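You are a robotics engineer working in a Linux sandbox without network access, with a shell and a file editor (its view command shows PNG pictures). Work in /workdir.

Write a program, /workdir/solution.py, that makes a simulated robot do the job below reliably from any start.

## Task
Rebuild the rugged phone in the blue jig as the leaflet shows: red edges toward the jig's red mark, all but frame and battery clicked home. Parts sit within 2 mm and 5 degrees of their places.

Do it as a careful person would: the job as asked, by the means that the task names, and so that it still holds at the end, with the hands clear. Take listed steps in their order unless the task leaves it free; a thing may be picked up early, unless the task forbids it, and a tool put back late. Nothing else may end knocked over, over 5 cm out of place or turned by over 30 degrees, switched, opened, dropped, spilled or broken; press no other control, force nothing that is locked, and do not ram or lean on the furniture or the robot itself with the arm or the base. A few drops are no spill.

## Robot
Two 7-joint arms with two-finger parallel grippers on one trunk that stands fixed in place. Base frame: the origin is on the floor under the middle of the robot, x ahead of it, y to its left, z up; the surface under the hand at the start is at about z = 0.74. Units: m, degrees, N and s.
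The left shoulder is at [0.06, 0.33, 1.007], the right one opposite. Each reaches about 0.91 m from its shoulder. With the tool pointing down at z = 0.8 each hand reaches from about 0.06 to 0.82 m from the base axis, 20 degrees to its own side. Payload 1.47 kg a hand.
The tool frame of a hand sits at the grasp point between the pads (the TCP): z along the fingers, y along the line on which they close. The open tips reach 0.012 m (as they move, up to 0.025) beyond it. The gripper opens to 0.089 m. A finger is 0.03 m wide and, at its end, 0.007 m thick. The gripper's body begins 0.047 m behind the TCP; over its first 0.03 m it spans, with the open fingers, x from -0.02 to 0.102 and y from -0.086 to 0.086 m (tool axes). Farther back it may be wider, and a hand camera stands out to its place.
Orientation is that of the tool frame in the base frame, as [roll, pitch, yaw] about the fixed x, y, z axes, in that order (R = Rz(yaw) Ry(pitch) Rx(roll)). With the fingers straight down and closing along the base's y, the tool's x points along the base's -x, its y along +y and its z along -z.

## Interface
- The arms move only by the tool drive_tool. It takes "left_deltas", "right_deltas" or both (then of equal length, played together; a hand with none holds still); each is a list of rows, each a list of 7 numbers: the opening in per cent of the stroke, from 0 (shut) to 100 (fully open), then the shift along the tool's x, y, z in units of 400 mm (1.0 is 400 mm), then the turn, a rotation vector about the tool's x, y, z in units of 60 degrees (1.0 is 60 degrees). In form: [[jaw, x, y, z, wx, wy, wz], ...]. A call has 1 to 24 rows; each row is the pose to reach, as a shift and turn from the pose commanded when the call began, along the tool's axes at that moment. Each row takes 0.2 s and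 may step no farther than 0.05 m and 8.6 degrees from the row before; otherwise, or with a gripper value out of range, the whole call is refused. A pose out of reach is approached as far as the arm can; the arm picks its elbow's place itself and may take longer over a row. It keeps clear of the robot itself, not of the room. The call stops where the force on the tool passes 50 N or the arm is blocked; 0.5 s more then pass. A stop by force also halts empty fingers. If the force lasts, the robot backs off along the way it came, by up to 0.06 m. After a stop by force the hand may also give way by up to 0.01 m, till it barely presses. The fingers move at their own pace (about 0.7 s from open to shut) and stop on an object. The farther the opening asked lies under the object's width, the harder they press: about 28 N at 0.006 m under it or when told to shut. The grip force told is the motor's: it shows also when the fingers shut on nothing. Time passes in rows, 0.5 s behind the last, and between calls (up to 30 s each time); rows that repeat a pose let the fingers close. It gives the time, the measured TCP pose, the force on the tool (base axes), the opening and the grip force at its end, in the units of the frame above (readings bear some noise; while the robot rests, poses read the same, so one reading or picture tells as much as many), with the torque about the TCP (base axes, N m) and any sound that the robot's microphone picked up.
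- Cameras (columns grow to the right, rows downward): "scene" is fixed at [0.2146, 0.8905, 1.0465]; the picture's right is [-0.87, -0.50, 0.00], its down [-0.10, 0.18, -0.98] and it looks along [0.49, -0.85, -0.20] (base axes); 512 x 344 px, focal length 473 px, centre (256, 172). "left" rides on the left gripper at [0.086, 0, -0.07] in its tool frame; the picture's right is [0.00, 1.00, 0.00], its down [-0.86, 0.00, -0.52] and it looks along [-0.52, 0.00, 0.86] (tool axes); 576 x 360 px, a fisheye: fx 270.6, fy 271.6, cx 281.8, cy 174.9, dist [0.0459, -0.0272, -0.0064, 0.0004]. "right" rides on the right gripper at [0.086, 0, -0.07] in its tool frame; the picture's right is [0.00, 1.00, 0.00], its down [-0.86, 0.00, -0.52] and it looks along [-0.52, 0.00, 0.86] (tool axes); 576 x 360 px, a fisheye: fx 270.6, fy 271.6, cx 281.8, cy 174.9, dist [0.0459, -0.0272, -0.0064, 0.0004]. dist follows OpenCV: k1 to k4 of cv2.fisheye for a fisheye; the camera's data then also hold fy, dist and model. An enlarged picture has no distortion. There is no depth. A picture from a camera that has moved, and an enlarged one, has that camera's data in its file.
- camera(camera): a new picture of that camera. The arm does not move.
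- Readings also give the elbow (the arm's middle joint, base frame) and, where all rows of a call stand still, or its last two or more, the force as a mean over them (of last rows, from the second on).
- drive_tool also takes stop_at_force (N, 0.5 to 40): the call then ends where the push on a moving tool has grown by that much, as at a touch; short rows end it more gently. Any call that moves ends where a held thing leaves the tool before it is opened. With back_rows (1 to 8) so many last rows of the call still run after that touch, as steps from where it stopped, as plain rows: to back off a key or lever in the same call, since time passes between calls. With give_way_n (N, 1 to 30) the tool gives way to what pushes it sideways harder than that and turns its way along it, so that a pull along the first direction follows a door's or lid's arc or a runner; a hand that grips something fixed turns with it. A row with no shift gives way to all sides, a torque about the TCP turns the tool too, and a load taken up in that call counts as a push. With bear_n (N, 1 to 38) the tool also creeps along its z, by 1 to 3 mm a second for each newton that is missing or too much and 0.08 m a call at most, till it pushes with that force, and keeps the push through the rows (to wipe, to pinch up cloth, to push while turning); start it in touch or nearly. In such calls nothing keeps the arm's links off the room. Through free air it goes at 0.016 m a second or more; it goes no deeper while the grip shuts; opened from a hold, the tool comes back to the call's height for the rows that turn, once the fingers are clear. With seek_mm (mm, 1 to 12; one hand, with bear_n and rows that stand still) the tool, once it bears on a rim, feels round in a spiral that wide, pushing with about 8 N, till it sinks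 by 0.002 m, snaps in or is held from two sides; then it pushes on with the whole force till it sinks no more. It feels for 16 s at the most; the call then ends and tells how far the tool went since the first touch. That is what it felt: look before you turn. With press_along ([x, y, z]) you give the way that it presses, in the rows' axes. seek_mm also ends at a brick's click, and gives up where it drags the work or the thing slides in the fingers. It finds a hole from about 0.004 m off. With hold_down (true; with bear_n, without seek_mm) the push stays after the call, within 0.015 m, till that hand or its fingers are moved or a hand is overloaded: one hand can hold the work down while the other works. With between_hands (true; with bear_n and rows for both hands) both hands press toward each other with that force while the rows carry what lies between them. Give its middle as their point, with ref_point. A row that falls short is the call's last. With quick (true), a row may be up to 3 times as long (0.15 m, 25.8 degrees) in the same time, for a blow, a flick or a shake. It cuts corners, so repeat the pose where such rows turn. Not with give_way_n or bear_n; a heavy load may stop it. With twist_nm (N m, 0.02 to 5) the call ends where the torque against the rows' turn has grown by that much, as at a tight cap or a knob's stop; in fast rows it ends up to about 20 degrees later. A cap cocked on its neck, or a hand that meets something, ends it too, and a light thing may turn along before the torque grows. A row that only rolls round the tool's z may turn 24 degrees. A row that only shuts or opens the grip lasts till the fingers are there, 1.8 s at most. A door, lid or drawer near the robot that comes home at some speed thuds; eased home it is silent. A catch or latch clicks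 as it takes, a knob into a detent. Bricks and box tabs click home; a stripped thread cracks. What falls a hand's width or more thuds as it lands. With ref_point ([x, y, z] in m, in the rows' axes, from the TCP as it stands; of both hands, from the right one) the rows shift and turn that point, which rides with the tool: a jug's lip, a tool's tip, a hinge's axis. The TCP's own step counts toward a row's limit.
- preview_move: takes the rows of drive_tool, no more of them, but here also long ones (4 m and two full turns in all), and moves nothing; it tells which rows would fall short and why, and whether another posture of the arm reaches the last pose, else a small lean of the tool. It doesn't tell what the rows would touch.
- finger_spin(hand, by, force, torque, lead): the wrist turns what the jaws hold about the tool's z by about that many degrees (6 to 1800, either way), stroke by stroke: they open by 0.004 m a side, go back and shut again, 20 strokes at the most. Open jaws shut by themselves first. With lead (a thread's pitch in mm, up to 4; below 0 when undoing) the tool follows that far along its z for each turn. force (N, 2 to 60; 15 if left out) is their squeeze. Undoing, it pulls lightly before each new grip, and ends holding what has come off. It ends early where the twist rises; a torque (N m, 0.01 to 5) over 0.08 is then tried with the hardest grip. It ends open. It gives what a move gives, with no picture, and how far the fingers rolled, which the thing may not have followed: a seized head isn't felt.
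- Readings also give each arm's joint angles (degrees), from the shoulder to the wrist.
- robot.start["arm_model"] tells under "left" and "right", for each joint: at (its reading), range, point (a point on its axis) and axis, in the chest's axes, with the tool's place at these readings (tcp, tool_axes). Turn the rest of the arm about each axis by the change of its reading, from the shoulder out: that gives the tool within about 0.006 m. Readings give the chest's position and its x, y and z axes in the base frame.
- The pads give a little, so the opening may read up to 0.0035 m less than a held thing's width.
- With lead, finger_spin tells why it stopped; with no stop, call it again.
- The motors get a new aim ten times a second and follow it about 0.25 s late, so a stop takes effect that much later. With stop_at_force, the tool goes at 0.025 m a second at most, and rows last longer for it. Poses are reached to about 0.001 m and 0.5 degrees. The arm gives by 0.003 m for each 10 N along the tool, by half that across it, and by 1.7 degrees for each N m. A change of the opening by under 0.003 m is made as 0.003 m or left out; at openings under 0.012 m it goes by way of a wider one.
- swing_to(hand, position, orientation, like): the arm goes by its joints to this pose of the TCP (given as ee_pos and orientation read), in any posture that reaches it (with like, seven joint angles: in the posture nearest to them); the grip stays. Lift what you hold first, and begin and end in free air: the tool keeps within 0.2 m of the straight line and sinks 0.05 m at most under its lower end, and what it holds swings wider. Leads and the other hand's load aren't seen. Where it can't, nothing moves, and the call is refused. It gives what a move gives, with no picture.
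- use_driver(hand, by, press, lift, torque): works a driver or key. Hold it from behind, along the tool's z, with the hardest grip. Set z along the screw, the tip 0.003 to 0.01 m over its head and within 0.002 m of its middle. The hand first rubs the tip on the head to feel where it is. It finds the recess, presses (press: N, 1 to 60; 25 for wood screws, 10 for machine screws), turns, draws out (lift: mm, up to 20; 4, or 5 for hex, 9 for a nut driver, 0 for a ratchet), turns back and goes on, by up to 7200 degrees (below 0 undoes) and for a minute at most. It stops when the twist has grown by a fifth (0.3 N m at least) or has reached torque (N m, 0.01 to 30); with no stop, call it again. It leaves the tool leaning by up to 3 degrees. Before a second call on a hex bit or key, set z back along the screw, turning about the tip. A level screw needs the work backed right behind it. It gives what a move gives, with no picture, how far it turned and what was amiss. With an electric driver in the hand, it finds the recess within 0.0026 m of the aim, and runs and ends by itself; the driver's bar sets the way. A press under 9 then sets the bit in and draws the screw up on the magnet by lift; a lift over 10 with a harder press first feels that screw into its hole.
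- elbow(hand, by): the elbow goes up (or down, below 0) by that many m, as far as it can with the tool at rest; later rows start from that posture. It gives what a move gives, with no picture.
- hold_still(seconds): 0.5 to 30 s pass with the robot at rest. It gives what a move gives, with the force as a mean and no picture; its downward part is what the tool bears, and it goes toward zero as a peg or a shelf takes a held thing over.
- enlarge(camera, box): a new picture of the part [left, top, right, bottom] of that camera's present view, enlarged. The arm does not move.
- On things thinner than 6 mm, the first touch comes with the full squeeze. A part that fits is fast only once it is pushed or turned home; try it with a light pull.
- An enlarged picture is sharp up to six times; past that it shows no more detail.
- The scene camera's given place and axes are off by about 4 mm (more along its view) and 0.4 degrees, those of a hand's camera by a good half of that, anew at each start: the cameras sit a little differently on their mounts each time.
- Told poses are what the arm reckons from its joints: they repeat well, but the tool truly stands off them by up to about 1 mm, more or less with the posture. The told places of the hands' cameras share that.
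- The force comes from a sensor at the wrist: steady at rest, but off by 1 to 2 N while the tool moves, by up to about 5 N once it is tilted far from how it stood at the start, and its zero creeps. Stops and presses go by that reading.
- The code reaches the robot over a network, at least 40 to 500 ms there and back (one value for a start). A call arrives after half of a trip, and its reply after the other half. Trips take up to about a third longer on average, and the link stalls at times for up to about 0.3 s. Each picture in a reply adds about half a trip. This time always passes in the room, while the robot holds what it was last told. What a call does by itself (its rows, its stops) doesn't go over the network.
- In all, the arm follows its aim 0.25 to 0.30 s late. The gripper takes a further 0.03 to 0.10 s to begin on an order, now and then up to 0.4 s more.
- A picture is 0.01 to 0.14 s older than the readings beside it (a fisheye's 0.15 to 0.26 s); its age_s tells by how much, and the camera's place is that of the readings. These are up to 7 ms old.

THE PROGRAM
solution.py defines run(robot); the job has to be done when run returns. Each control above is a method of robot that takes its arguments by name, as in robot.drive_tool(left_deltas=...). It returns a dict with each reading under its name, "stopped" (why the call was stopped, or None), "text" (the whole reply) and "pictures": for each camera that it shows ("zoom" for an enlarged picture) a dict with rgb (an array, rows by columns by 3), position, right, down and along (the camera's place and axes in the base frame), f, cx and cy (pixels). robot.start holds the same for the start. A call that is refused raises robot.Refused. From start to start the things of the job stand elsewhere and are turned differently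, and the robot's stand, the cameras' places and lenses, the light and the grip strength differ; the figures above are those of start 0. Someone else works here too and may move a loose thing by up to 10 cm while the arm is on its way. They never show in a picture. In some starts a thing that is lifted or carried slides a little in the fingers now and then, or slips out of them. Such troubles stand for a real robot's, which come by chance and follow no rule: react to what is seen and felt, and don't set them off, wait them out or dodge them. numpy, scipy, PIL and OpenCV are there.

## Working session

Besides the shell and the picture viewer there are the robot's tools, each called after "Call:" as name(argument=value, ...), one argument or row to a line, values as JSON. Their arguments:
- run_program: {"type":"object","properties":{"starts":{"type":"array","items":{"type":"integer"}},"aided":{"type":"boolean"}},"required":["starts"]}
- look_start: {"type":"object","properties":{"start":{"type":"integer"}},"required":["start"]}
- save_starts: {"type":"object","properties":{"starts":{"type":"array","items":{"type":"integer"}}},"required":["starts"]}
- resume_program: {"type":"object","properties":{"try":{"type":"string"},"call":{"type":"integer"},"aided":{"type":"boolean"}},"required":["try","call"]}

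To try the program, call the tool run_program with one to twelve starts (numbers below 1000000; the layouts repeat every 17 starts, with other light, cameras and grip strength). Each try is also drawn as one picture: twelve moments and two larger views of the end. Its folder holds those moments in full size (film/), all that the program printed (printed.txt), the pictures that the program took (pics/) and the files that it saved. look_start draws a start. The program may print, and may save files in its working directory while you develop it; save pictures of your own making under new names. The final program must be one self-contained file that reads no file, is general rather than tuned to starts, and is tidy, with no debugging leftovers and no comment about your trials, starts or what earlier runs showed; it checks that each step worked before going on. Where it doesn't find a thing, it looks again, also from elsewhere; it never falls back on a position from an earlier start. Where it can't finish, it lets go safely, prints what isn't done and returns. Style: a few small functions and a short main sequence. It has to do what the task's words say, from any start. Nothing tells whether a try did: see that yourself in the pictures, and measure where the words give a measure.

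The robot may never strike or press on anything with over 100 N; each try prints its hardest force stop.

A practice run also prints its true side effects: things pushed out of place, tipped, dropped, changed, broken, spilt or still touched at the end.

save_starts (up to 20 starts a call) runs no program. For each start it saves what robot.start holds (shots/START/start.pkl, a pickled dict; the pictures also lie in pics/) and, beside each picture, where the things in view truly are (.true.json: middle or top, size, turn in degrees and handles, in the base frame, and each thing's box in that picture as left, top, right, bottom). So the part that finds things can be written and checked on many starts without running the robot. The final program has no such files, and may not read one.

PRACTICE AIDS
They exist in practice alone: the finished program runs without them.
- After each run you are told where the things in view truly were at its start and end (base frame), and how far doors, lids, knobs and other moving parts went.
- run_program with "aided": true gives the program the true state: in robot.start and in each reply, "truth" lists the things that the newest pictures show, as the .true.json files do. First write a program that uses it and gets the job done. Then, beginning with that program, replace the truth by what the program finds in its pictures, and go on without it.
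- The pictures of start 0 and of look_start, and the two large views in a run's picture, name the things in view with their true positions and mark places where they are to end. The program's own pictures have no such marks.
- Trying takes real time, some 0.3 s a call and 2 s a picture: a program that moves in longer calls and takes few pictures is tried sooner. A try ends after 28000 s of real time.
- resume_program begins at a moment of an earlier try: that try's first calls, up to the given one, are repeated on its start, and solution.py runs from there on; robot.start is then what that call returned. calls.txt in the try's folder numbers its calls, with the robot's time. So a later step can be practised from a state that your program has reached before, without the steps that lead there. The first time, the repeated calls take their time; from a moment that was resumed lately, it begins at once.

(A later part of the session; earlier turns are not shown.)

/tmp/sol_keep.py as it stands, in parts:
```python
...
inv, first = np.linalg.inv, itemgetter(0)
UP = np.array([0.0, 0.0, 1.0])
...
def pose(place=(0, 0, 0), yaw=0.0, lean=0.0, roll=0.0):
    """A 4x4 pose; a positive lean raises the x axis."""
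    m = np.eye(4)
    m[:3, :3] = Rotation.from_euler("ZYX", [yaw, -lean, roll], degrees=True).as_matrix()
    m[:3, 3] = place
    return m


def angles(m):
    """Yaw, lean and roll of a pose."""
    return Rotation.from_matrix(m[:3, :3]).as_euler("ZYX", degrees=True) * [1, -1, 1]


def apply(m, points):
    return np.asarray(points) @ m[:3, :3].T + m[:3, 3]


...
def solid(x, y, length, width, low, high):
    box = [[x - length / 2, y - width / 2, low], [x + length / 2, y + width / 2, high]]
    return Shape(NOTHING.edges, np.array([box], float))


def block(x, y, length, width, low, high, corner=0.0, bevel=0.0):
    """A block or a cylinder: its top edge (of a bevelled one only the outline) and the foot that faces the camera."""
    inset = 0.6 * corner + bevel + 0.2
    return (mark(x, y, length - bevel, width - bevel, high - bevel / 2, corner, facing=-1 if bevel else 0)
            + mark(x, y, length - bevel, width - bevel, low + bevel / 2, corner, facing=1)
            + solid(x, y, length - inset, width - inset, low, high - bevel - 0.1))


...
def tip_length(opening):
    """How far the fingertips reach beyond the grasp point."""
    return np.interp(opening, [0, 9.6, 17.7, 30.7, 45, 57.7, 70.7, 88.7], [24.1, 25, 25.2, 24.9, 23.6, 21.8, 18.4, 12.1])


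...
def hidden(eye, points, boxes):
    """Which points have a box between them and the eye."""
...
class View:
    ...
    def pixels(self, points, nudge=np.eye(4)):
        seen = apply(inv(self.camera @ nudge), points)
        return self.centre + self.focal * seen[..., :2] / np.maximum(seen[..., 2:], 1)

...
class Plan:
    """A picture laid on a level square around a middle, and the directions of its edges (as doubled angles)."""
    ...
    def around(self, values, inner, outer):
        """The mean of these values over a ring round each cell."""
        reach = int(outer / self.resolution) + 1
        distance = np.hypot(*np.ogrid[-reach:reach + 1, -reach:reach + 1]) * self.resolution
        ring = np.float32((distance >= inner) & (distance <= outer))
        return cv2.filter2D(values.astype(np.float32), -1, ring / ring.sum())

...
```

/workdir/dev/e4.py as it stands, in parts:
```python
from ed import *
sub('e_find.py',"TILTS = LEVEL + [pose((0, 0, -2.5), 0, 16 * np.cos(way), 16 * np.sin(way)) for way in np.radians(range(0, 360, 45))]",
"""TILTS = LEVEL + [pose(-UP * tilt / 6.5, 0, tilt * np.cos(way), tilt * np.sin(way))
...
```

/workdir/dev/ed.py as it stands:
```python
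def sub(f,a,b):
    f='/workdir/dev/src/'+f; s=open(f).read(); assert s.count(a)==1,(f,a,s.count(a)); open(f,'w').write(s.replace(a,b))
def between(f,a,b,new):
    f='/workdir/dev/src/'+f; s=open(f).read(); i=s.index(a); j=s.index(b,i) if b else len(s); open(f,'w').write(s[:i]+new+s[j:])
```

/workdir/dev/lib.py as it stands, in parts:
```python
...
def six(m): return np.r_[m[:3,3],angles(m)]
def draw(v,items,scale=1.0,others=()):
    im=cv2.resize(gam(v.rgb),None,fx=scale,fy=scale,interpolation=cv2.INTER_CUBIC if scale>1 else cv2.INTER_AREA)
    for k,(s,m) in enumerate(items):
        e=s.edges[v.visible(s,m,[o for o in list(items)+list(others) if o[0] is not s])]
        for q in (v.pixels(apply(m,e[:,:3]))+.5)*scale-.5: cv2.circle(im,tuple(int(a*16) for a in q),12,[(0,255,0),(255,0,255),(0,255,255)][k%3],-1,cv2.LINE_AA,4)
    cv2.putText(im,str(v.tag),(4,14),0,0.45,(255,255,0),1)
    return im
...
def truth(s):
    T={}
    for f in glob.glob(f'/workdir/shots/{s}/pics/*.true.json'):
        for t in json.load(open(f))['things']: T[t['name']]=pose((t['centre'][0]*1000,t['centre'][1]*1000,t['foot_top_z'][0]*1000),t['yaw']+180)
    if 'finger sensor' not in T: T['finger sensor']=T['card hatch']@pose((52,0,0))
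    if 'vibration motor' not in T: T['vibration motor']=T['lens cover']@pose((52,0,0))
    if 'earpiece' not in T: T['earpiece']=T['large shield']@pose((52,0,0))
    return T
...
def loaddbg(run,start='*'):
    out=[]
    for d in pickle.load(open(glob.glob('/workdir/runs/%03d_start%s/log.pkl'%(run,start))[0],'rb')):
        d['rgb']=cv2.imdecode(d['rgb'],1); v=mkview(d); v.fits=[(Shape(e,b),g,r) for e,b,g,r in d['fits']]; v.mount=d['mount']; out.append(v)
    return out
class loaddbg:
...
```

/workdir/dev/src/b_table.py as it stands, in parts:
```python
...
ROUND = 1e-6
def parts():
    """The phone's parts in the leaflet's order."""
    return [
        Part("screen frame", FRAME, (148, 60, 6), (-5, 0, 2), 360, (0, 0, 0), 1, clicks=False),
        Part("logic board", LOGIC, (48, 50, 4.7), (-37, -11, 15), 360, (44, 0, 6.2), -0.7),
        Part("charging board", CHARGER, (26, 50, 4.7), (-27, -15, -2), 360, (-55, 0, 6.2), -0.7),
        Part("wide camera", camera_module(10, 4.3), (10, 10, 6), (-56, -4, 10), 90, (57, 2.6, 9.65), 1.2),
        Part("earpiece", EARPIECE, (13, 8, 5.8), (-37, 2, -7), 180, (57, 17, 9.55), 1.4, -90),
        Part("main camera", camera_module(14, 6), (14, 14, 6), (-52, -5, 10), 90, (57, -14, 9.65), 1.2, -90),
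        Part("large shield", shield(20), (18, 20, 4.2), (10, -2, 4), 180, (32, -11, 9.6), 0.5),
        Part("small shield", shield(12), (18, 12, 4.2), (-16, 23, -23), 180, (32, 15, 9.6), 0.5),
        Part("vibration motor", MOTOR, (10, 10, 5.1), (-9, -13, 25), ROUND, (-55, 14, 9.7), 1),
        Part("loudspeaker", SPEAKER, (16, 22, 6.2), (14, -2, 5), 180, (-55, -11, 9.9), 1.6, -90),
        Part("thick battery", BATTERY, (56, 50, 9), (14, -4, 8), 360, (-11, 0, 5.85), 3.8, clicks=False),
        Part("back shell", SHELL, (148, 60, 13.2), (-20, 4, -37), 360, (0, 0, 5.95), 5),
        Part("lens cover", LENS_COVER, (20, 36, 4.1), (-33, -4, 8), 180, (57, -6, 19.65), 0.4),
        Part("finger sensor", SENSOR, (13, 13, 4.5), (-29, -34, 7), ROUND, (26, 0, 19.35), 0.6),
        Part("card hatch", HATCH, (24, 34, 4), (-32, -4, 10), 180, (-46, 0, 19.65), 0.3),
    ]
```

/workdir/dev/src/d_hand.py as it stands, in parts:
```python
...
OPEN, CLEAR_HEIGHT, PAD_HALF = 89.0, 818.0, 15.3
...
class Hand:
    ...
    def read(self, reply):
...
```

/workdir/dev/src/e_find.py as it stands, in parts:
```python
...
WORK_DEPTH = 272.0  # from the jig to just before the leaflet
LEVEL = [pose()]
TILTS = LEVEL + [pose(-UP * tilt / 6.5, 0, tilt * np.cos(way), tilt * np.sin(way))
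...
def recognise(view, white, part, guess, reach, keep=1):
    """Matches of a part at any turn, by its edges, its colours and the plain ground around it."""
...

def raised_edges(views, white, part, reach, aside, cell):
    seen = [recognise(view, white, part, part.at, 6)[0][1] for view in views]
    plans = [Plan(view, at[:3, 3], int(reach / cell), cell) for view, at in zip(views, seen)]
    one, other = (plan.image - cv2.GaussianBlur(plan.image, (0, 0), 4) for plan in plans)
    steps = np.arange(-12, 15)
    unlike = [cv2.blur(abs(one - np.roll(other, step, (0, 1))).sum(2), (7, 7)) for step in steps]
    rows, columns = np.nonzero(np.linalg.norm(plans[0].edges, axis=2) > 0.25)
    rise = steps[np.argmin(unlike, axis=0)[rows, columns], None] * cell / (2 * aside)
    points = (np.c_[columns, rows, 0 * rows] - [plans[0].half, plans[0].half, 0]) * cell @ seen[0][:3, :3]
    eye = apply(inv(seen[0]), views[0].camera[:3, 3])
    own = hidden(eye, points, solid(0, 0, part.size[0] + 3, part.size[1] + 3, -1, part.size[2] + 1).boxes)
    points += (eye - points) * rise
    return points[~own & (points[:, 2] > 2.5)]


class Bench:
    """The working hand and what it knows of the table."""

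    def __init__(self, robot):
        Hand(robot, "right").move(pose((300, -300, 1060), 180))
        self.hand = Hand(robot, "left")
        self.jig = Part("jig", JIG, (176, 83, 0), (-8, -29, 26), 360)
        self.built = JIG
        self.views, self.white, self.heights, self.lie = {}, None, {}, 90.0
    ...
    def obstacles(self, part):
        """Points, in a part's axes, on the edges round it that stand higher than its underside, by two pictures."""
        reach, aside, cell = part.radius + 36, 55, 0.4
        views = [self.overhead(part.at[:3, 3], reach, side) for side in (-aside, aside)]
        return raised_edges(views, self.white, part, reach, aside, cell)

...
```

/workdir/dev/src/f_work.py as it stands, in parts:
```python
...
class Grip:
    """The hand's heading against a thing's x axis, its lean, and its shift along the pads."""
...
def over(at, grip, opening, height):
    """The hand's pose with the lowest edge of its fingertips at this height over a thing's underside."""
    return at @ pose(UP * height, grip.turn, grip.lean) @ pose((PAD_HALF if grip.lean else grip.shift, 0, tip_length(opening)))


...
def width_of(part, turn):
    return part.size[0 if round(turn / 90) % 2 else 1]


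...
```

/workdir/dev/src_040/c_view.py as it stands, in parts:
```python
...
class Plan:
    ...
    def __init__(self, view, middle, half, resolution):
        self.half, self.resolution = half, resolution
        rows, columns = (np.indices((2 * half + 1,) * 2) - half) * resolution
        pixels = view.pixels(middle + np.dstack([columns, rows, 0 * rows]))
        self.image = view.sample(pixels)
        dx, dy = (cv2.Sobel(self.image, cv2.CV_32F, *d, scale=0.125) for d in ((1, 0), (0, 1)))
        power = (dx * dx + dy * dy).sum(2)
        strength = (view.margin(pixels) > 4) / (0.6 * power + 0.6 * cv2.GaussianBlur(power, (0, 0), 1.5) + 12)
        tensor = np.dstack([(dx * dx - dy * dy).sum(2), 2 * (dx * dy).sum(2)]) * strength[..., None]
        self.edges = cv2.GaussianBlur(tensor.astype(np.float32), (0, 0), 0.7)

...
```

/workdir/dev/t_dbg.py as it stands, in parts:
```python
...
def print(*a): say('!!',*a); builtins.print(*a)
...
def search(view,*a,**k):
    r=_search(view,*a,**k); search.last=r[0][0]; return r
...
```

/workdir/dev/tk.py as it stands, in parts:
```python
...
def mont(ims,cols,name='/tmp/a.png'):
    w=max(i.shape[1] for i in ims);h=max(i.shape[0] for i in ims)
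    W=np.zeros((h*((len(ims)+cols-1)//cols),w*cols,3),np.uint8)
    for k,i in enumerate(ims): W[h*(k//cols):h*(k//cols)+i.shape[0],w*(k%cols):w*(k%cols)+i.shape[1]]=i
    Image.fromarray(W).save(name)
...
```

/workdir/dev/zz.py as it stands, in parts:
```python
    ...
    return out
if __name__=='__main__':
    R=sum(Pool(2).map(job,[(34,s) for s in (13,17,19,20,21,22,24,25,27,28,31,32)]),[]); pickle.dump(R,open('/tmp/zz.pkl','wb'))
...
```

View /tmp/a.png

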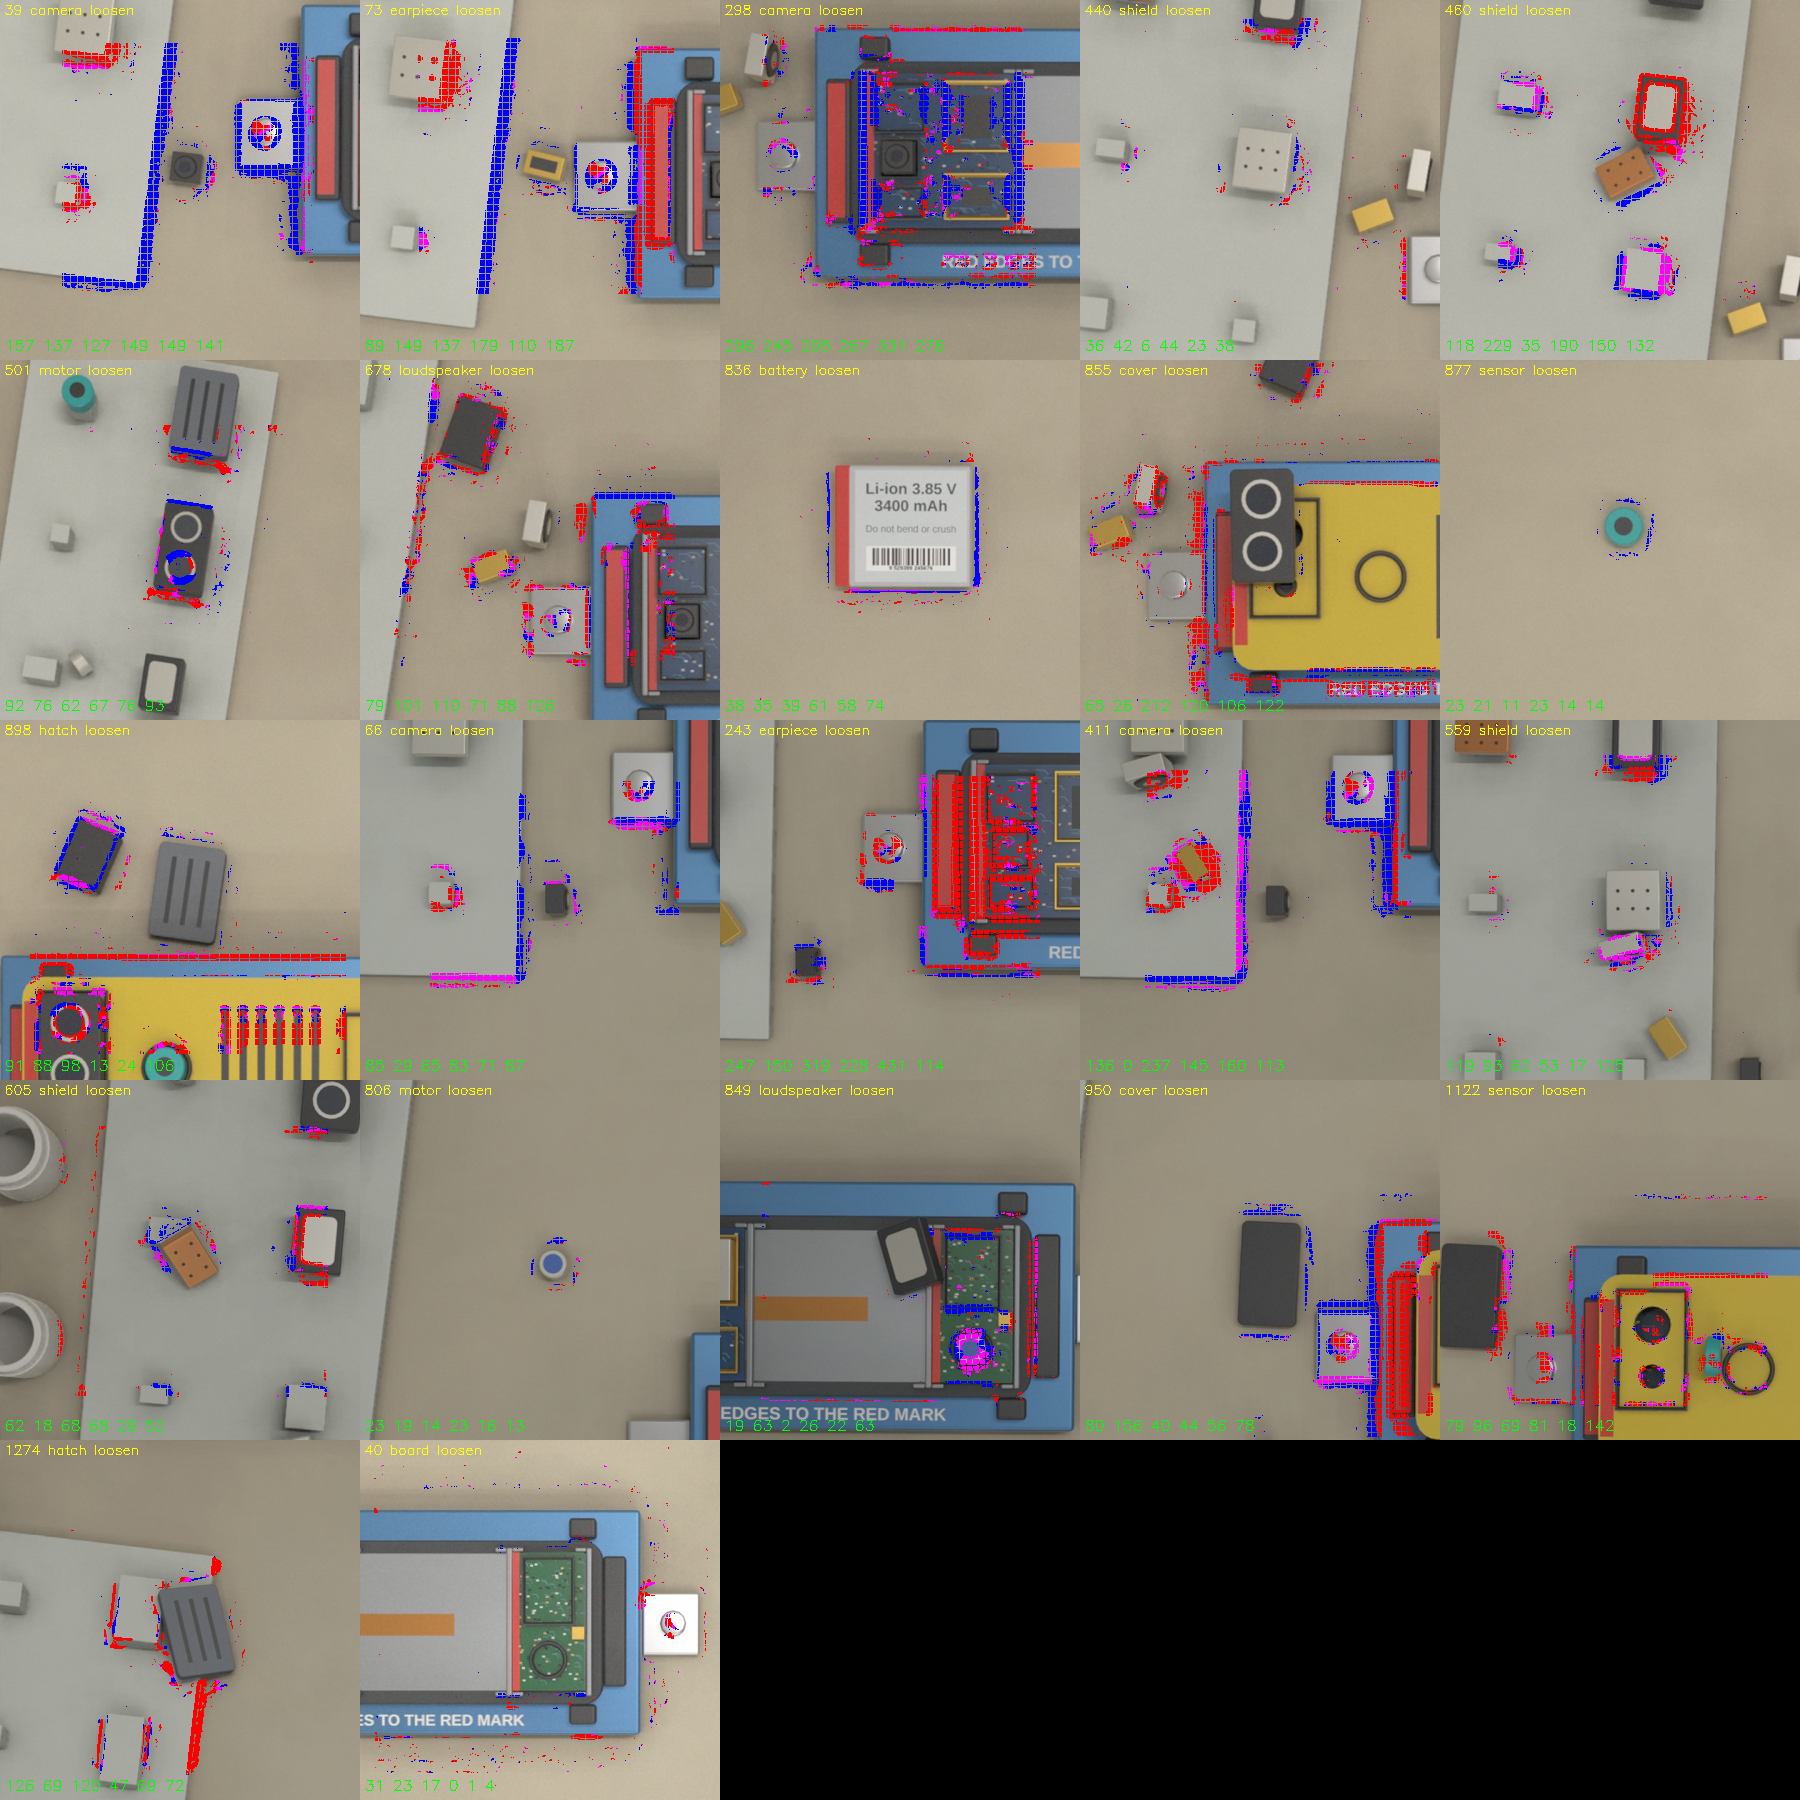

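```bash
cd /workdir/dev; cat > tint.py <<'EOF'
from lib import *
import re
P={p.name:p for p in parts()}
def forms(p):
    l,w,h=p.size
    return [replace(p,shape=block(0,0,s[0],s[1],0,s[2],s[0]/2*(p.period==ROUND and s[2]==h)),size=s,period=180) for s in {(min(l,w),max(l,w),h),(h,w,l),(h,l,w)}]
def tint(v,white,at,size):
    pl=Plan(v,at[:3,3]+UP*size[2],10,0.33); c=pl.around(100*np.log((pl.image+1)/white),0,0.4*min(size[:2]))[10,10]
    return c@np.float32([[1/3,1,0],[1/3,-1,-1],[1/3,0,1]])
ims=[]
for s,name,xyz,idxs in [(34,'main camera',(608,317,740),(278,656)),(34,'earpiece',(594,332,740),(278,656)),(34,'loudspeaker',(654,268,740),(656,897)),(6,'wide camera',(486,338,740),(44,224)),(6,'earpiece',(510,425,744),()),(6,'lens cover',(550,336,740),(931,)),(6,'finger sensor',(546,244,771),(1100,)),(34,'vibration motor',(668,395,744),(479,501))]:
    V=loaddbg(44,s); white=[d['stereo'][2] for d in V.L if 'stereo' in d][0]
    for i in idxs:
        v=V[i]; out=[]
        for f in forms(P[name])+[P[name]]:
            sc,at=search(v,f.shape,pose(xyz),14,np.arange(-90,90,4),0.33)[0]; out.append((sc,f,at))
        sc,f,at=max(out,key=first); print(s,name,i,' '.join('%.2f'%o[0] for o in out),f.size,six(at)[:4].round(),tint(v,white,at,f.size).round(),P[name].tint); ims.append(draw(v,[(f.shape,at)],0.6))
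mont(ims,5)
EOF
python tint.py
```

```text
34 main camera 278 0.46 0.77 0.23 (6, 14, 14) [607. 316. 740.  82.] [13. -3.  6.] (-52, -5, 10)
34 main camera 656 0.45 0.72 0.23 (6, 14, 14) [607. 316. 740.  82.] [13. -3.  5.] (-52, -5, 10)
34 earpiece 278 0.51 0.79 0.55 0.54 (8, 13, 5.8) [593. 332. 740.  18.] [-15.  10. -39.] (-37, 2, -7)
34 earpiece 656 0.52 0.75 0.48 0.55 (8, 13, 5.8) [593. 332. 740.  18.] [-16.  10. -39.] (-37, 2, -7)
34 loudspeaker 656 0.03 0.03 0.03 0.02 (6.2, 16, 22) [640. 272. 740.  -2.] [ 6. -0.  1.] (14, -2, 5)
34 loudspeaker 897 0.82 0.43 0.40 0.59 (16, 22, 6.2) [654. 268. 740.  66.] [-46.  -3.   9.] (14, -2, 5)
6 wide camera 44 0.54 0.74 0.31 (6, 10, 10) [485. 339. 740. -90.] [-50.  -3.   9.] (-56, -4, 10)
6 wide camera 224 0.47 0.72 0.28 (6, 10, 10) [485. 339. 740. -90.] [-55.  -3.   9.] (-56, -4, 10)
6 lens cover 931 0.30 0.31 0.77 0.27 (20, 36, 4.1) [549. 337. 740.  86.] [-55.  -3.   9.] (-33, -4, 8)
6 finger sensor 1100 0.20 0.52 0.17 (4.5, 13, 13) [553. 258. 771.  -2.] [-12.   6. -53.] (-29, -34, 7)
34 vibration motor 479 0.38 0.22 0.18 (5.1, 10, 10) [661. 389. 744.  82.] [-15.  -4.   5.] (-9, -13, 25)
34 vibration motor 501 0.34 0.30 0.22 (5.1, 10, 10) [658. 390. 744.  82.] [-1. -4.  5.] (-9, -13, 25)
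```

```bash
cd /workdir/dev; python - <<'EOF'
from ed import *
between('e_find.py','def raised_edges(','class Bench:','''def edge_points(views, places, part):
    """Points in space on the edges round a part, from two pictures that show it at these places."""
    cell, steps = 0.4, np.arange(-12, 15)
    plans = [Plan(view, at[:3, 3], int((part.radius + 25) / cell), cell) for view, at in zip(views, places)]
    one, other = (plan.image - cv2.GaussianBlur(plan.image, (0, 0), 3) for plan in plans)
    unlike = np.array([cv2.blur(abs(one - np.roll(other, step, (0, 1))).sum(2), (5, 5)) for step in steps])
    sure = (np.linalg.norm(plans[0].edges, axis=2) > 0.5) & (unlike.min(0) < 0.6 * np.median(unlike, axis=0))
    rows, columns = np.nonzero(sure)
    points = places[0][:3, 3] + np.c_[columns - plans[0].half, rows - plans[0].half, 0 * rows] * cell
    eye, own = views[0].camera[:3, 3], solid(0, 0, part.size[0] + 4, part.size[1] + 4, -1, part.size[2] + 1)
    clear = ~hidden(apply(inv(places[0]), eye), apply(inv(places[0]), points), own.boxes)
    points += (eye - points) * steps[unlike.argmin(0)[sure], None] * cell / (2 * ASIDE)
    return apply(inv(places[0]), points[clear])


''')
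sub('e_find.py','LEVEL = [pose()]','ASIDE = 55.0  # of the two pictures that tell heights\nLEVEL = [pose()]')
EOF
cat > st.py <<'EOF'
from lib import *
import sys
def stereo(run,start,i):
    V=loaddbg(run,start); name,at,white=V.L[i]['stereo'][:3]; part=[p for p in parts() if p.name==name][0]; part.at=at
    return [V[i-1],V[i]],white,part
def crowd(points,hand,opening):
    x,y,z=apply(inv(hand@pose(-UP*tip_length(opening))),points).T
    return np.clip(np.min([PAD_HALF-abs(x),opening/2+7+0.45*z-abs(y),z-1.5],axis=0)+0.5,0,3).sum()/20
def show(run,start,i):
    views,white,part=stereo(run,start,i)
    m=[recognise(v,white,part,part.at,6)[0] for v in views]
    if m[0][0]<0.4: return
    r=edge_points(views,[q[1] for q in m],part); at=m[0][1]
    im=draw(views[0],[],400/views[0].rgb.shape[1]); k=400/views[0].rgb.shape[1]
    for q,z in zip(views[0].pixels(apply(at,r))*k,r[:,2]):
        cv2.circle(im,tuple(int(a) for a in q),0,(255,0,0) if z>9 else (255,0,255) if z>5.5 else (0,0,255) if z>2.5 else (0,255,0),-1)
    for n,lean in enumerate((0,20,45)):
        cv2.putText(im,' '.join('%.0f'%crowd(r,over(pose(),Grip(t,lean),width_of(part,t)+5,part.grip),width_of(part,t)+5) for t in (0,90,180,270)),(4,360+n*17),0,0.5,(0,0,0),2)
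    cv2.putText(im,'%.0f'%angles(at)[0],(360,390),0,0.5,(0,0,0),2)
    return im
if __name__=='__main__':
    run=int(sys.argv[1]); ims=[]
    for s in sys.argv[2:]:
        V=loaddbg(run,s); seen=set()
        for i,d in enumerate(V.L):
            if 'stereo' in d and d['stereo'][0] not in seen:
                seen.add(d['stereo'][0]); ims.append(show(run,s,i))
    mont([i for i in ims if i is not None],5)
EOF
python st.py 44 34 6 13
```

```text
(no output)
```

View /tmp/a.png

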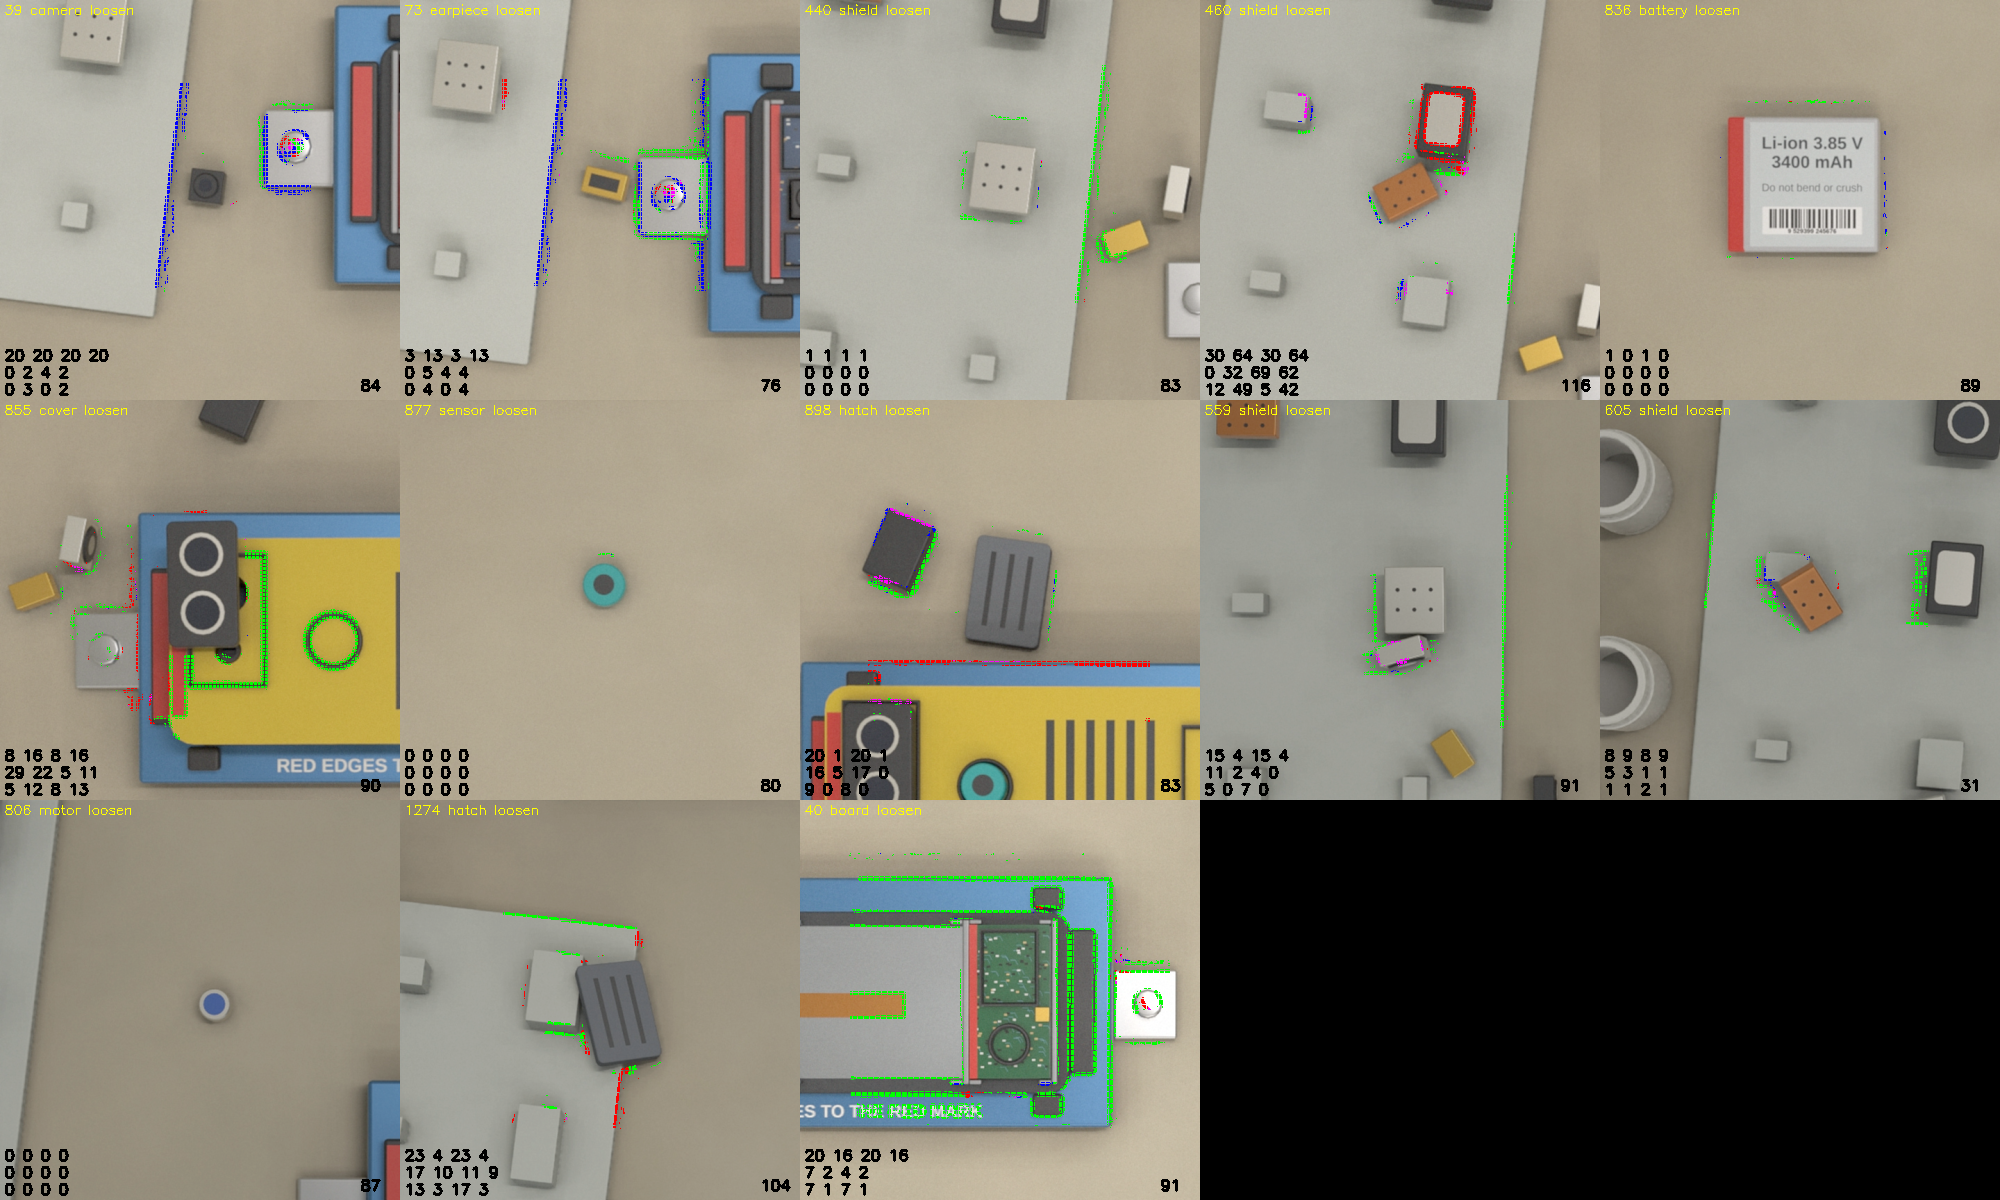

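```bash
cd /workdir/dev; python - <<'EOF'
from ed import *
between('e_find.py','def edge_points(','class Bench:','''def obstacles(views, part):
    """Points on the edges round a part, in its axes, from two pictures taken from either side of it."""
    cell, steps, eye = 0.4, np.arange(-20, 21), views[0].camera[:3, 3]
    plans = [Plan(view, part.at[:3, 3] + UP * part.size[2], int((part.radius + 27) / cell), cell) for view in views]
    one, other = (plan.image - cv2.GaussianBlur(plan.image, (0, 0), 3) for plan in plans)
    unlike = np.array([cv2.blur(abs(one - np.roll(other, step, (0, 1))).sum(2), (5, 5)) for step in steps])
    sure = (np.linalg.norm(plans[0].edges, axis=2) > T1) & (unlike.min(0) < T2 * np.median(unlike, axis=0))
    points = plans[0].points[sure]
    points = apply(inv(part.at), points + (eye - points) * steps[unlike.argmin(0)[sure], None] * cell / (2 * ASIDE))
    own = (abs(points[:, :2]) < np.divide(part.size[:2], 2) + 2.5).all(1)
    return points[~own] + UP * (part.size[2] - np.percentile(points[own, 2], 60) if own.any() else 0)
T1,T2=0.35,0.55

''')
sub('c_view.py','''        pixels = view.pixels(middle + np.dstack([columns, rows, 0 * rows]))
''','''        self.points = middle + np.dstack([columns, rows, 0 * rows])
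        pixels = view.pixels(self.points)
''')
s=open('st.py').read()
s=s.replace('''    r=edge_points(views,[q[1] for q in m],part); at=m[0][1]''','''    r=obstacles(views,part); at=part.at''')
open('st.py','w').write(s)
EOF
python st.py 44 34 6 13
```

```text
(no output)
```

View /tmp/a.png

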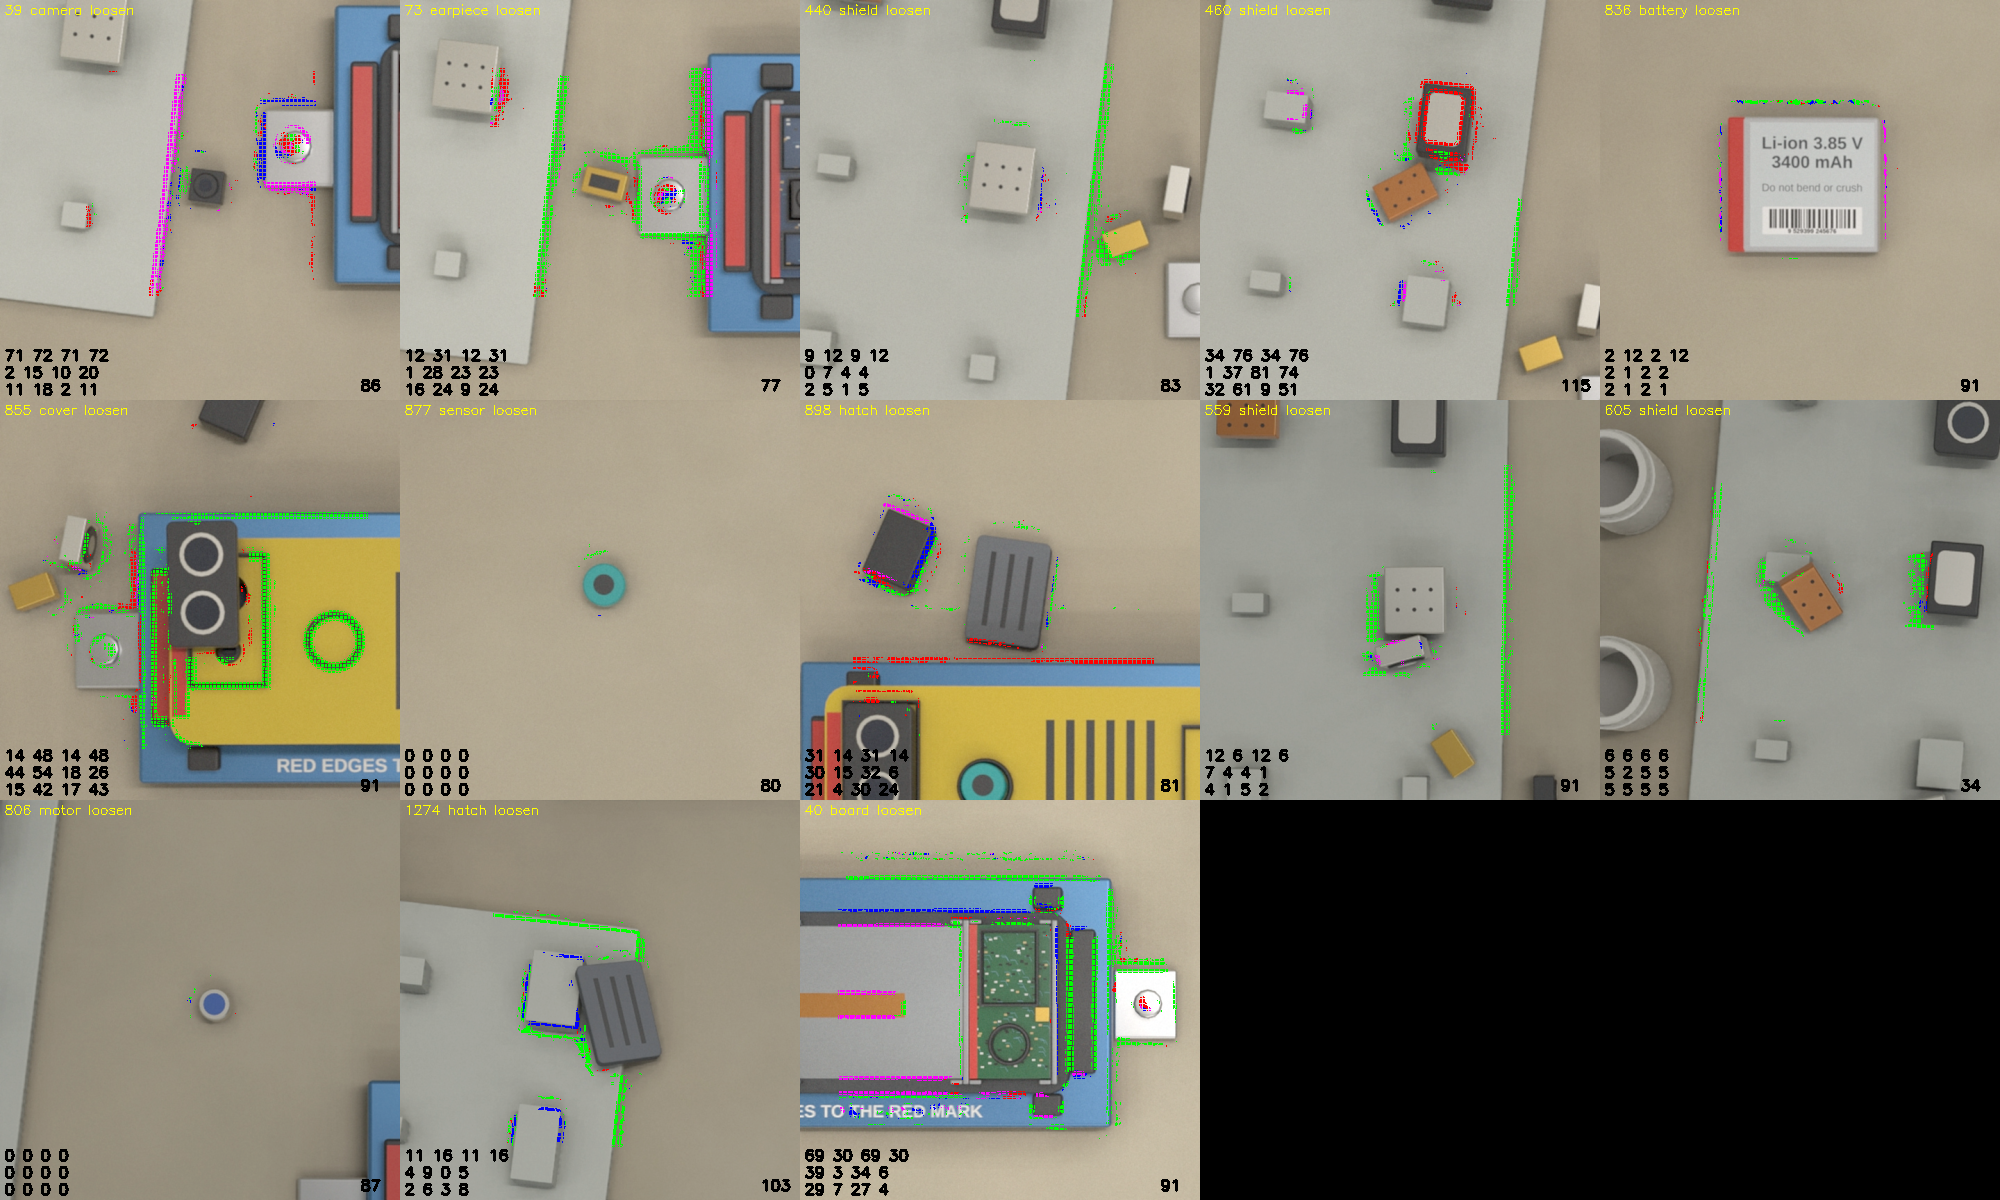

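```bash
cd /workdir; ls; ls dev dev/src; wc -l dev/src/*; cat dev/mk.sh; cat dev/ed.py
```

```text
dev
pics
runs
shots
solution.py
start0
dev:
D13.pkl
D13c.pkl
P19.pkl
aft.py
ba.py
base.py
base2.py
bun.pkl
bun.py
c1.py
c2.py
c3.py
c4.py
c5.py
dots.py
e1.py
e2.py
e3.py
e4.py
e5.py
ed.py
ev.py
ev2.py
exp.py
fails.py
lib.py
m1.py
m2.py
m3.py
m4.py
meas.py
mk.sh
mont.py
red.py
refine.py
rt.py
rt2.py
s1.py
s2.py
s3.py
s4.py
s5.py
scores.py
sd.py
sec.py
shares.py
sl.py
src
src_028
src_033
src_034
src_036
src_038
src_040
st.py
sv.py
sv2.py
t_bar.py
t_cal.py
t_dbg.py
t_drop.py
t_exp.py
t_first.py
t_geo.py
t_grip.py
t_home.py
t_pos.py
t_pos2.py
t_survey.py
t_survey2.py
t_util.py
tab.py
tilt.py
tint.py
tk.py
zoom.py
zz.py

dev/src:
a_geom.py
b_shapes.py
b_table.py
c_view.py
d_hand.py
e_find.py
f_work.py
   54 dev/src/a_geom.py
  100 dev/src/b_shapes.py
   55 dev/src/b_table.py
  182 dev/src/c_view.py
  127 dev/src/d_hand.py
  176 dev/src/e_find.py
  285 dev/src/f_work.py
  979 total
#!/bin/bash
cd /workdir/dev; (for f in src/*.py; do cat $f; done; [ -n "$1" ] && for f in "$@"; do cat $f; done) > ../solution.py; python -m pyflakes ../solution.py 2>/dev/null | head; python -c "import ast;ast.parse(open('/workdir/solution.py').read())"
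def sub(f,a,b):
    f='/workdir/dev/src/'+f; s=open(f).read(); assert s.count(a)==1,(f,a,s.count(a)); open(f,'w').write(s.replace(a,b))
def between(f,a,b,new):
    f='/workdir/dev/src/'+f; s=open(f).read(); i=s.index(a); j=s.index(b,i) if b else len(s); open(f,'w').write(s[:i]+new+s[j:])
```

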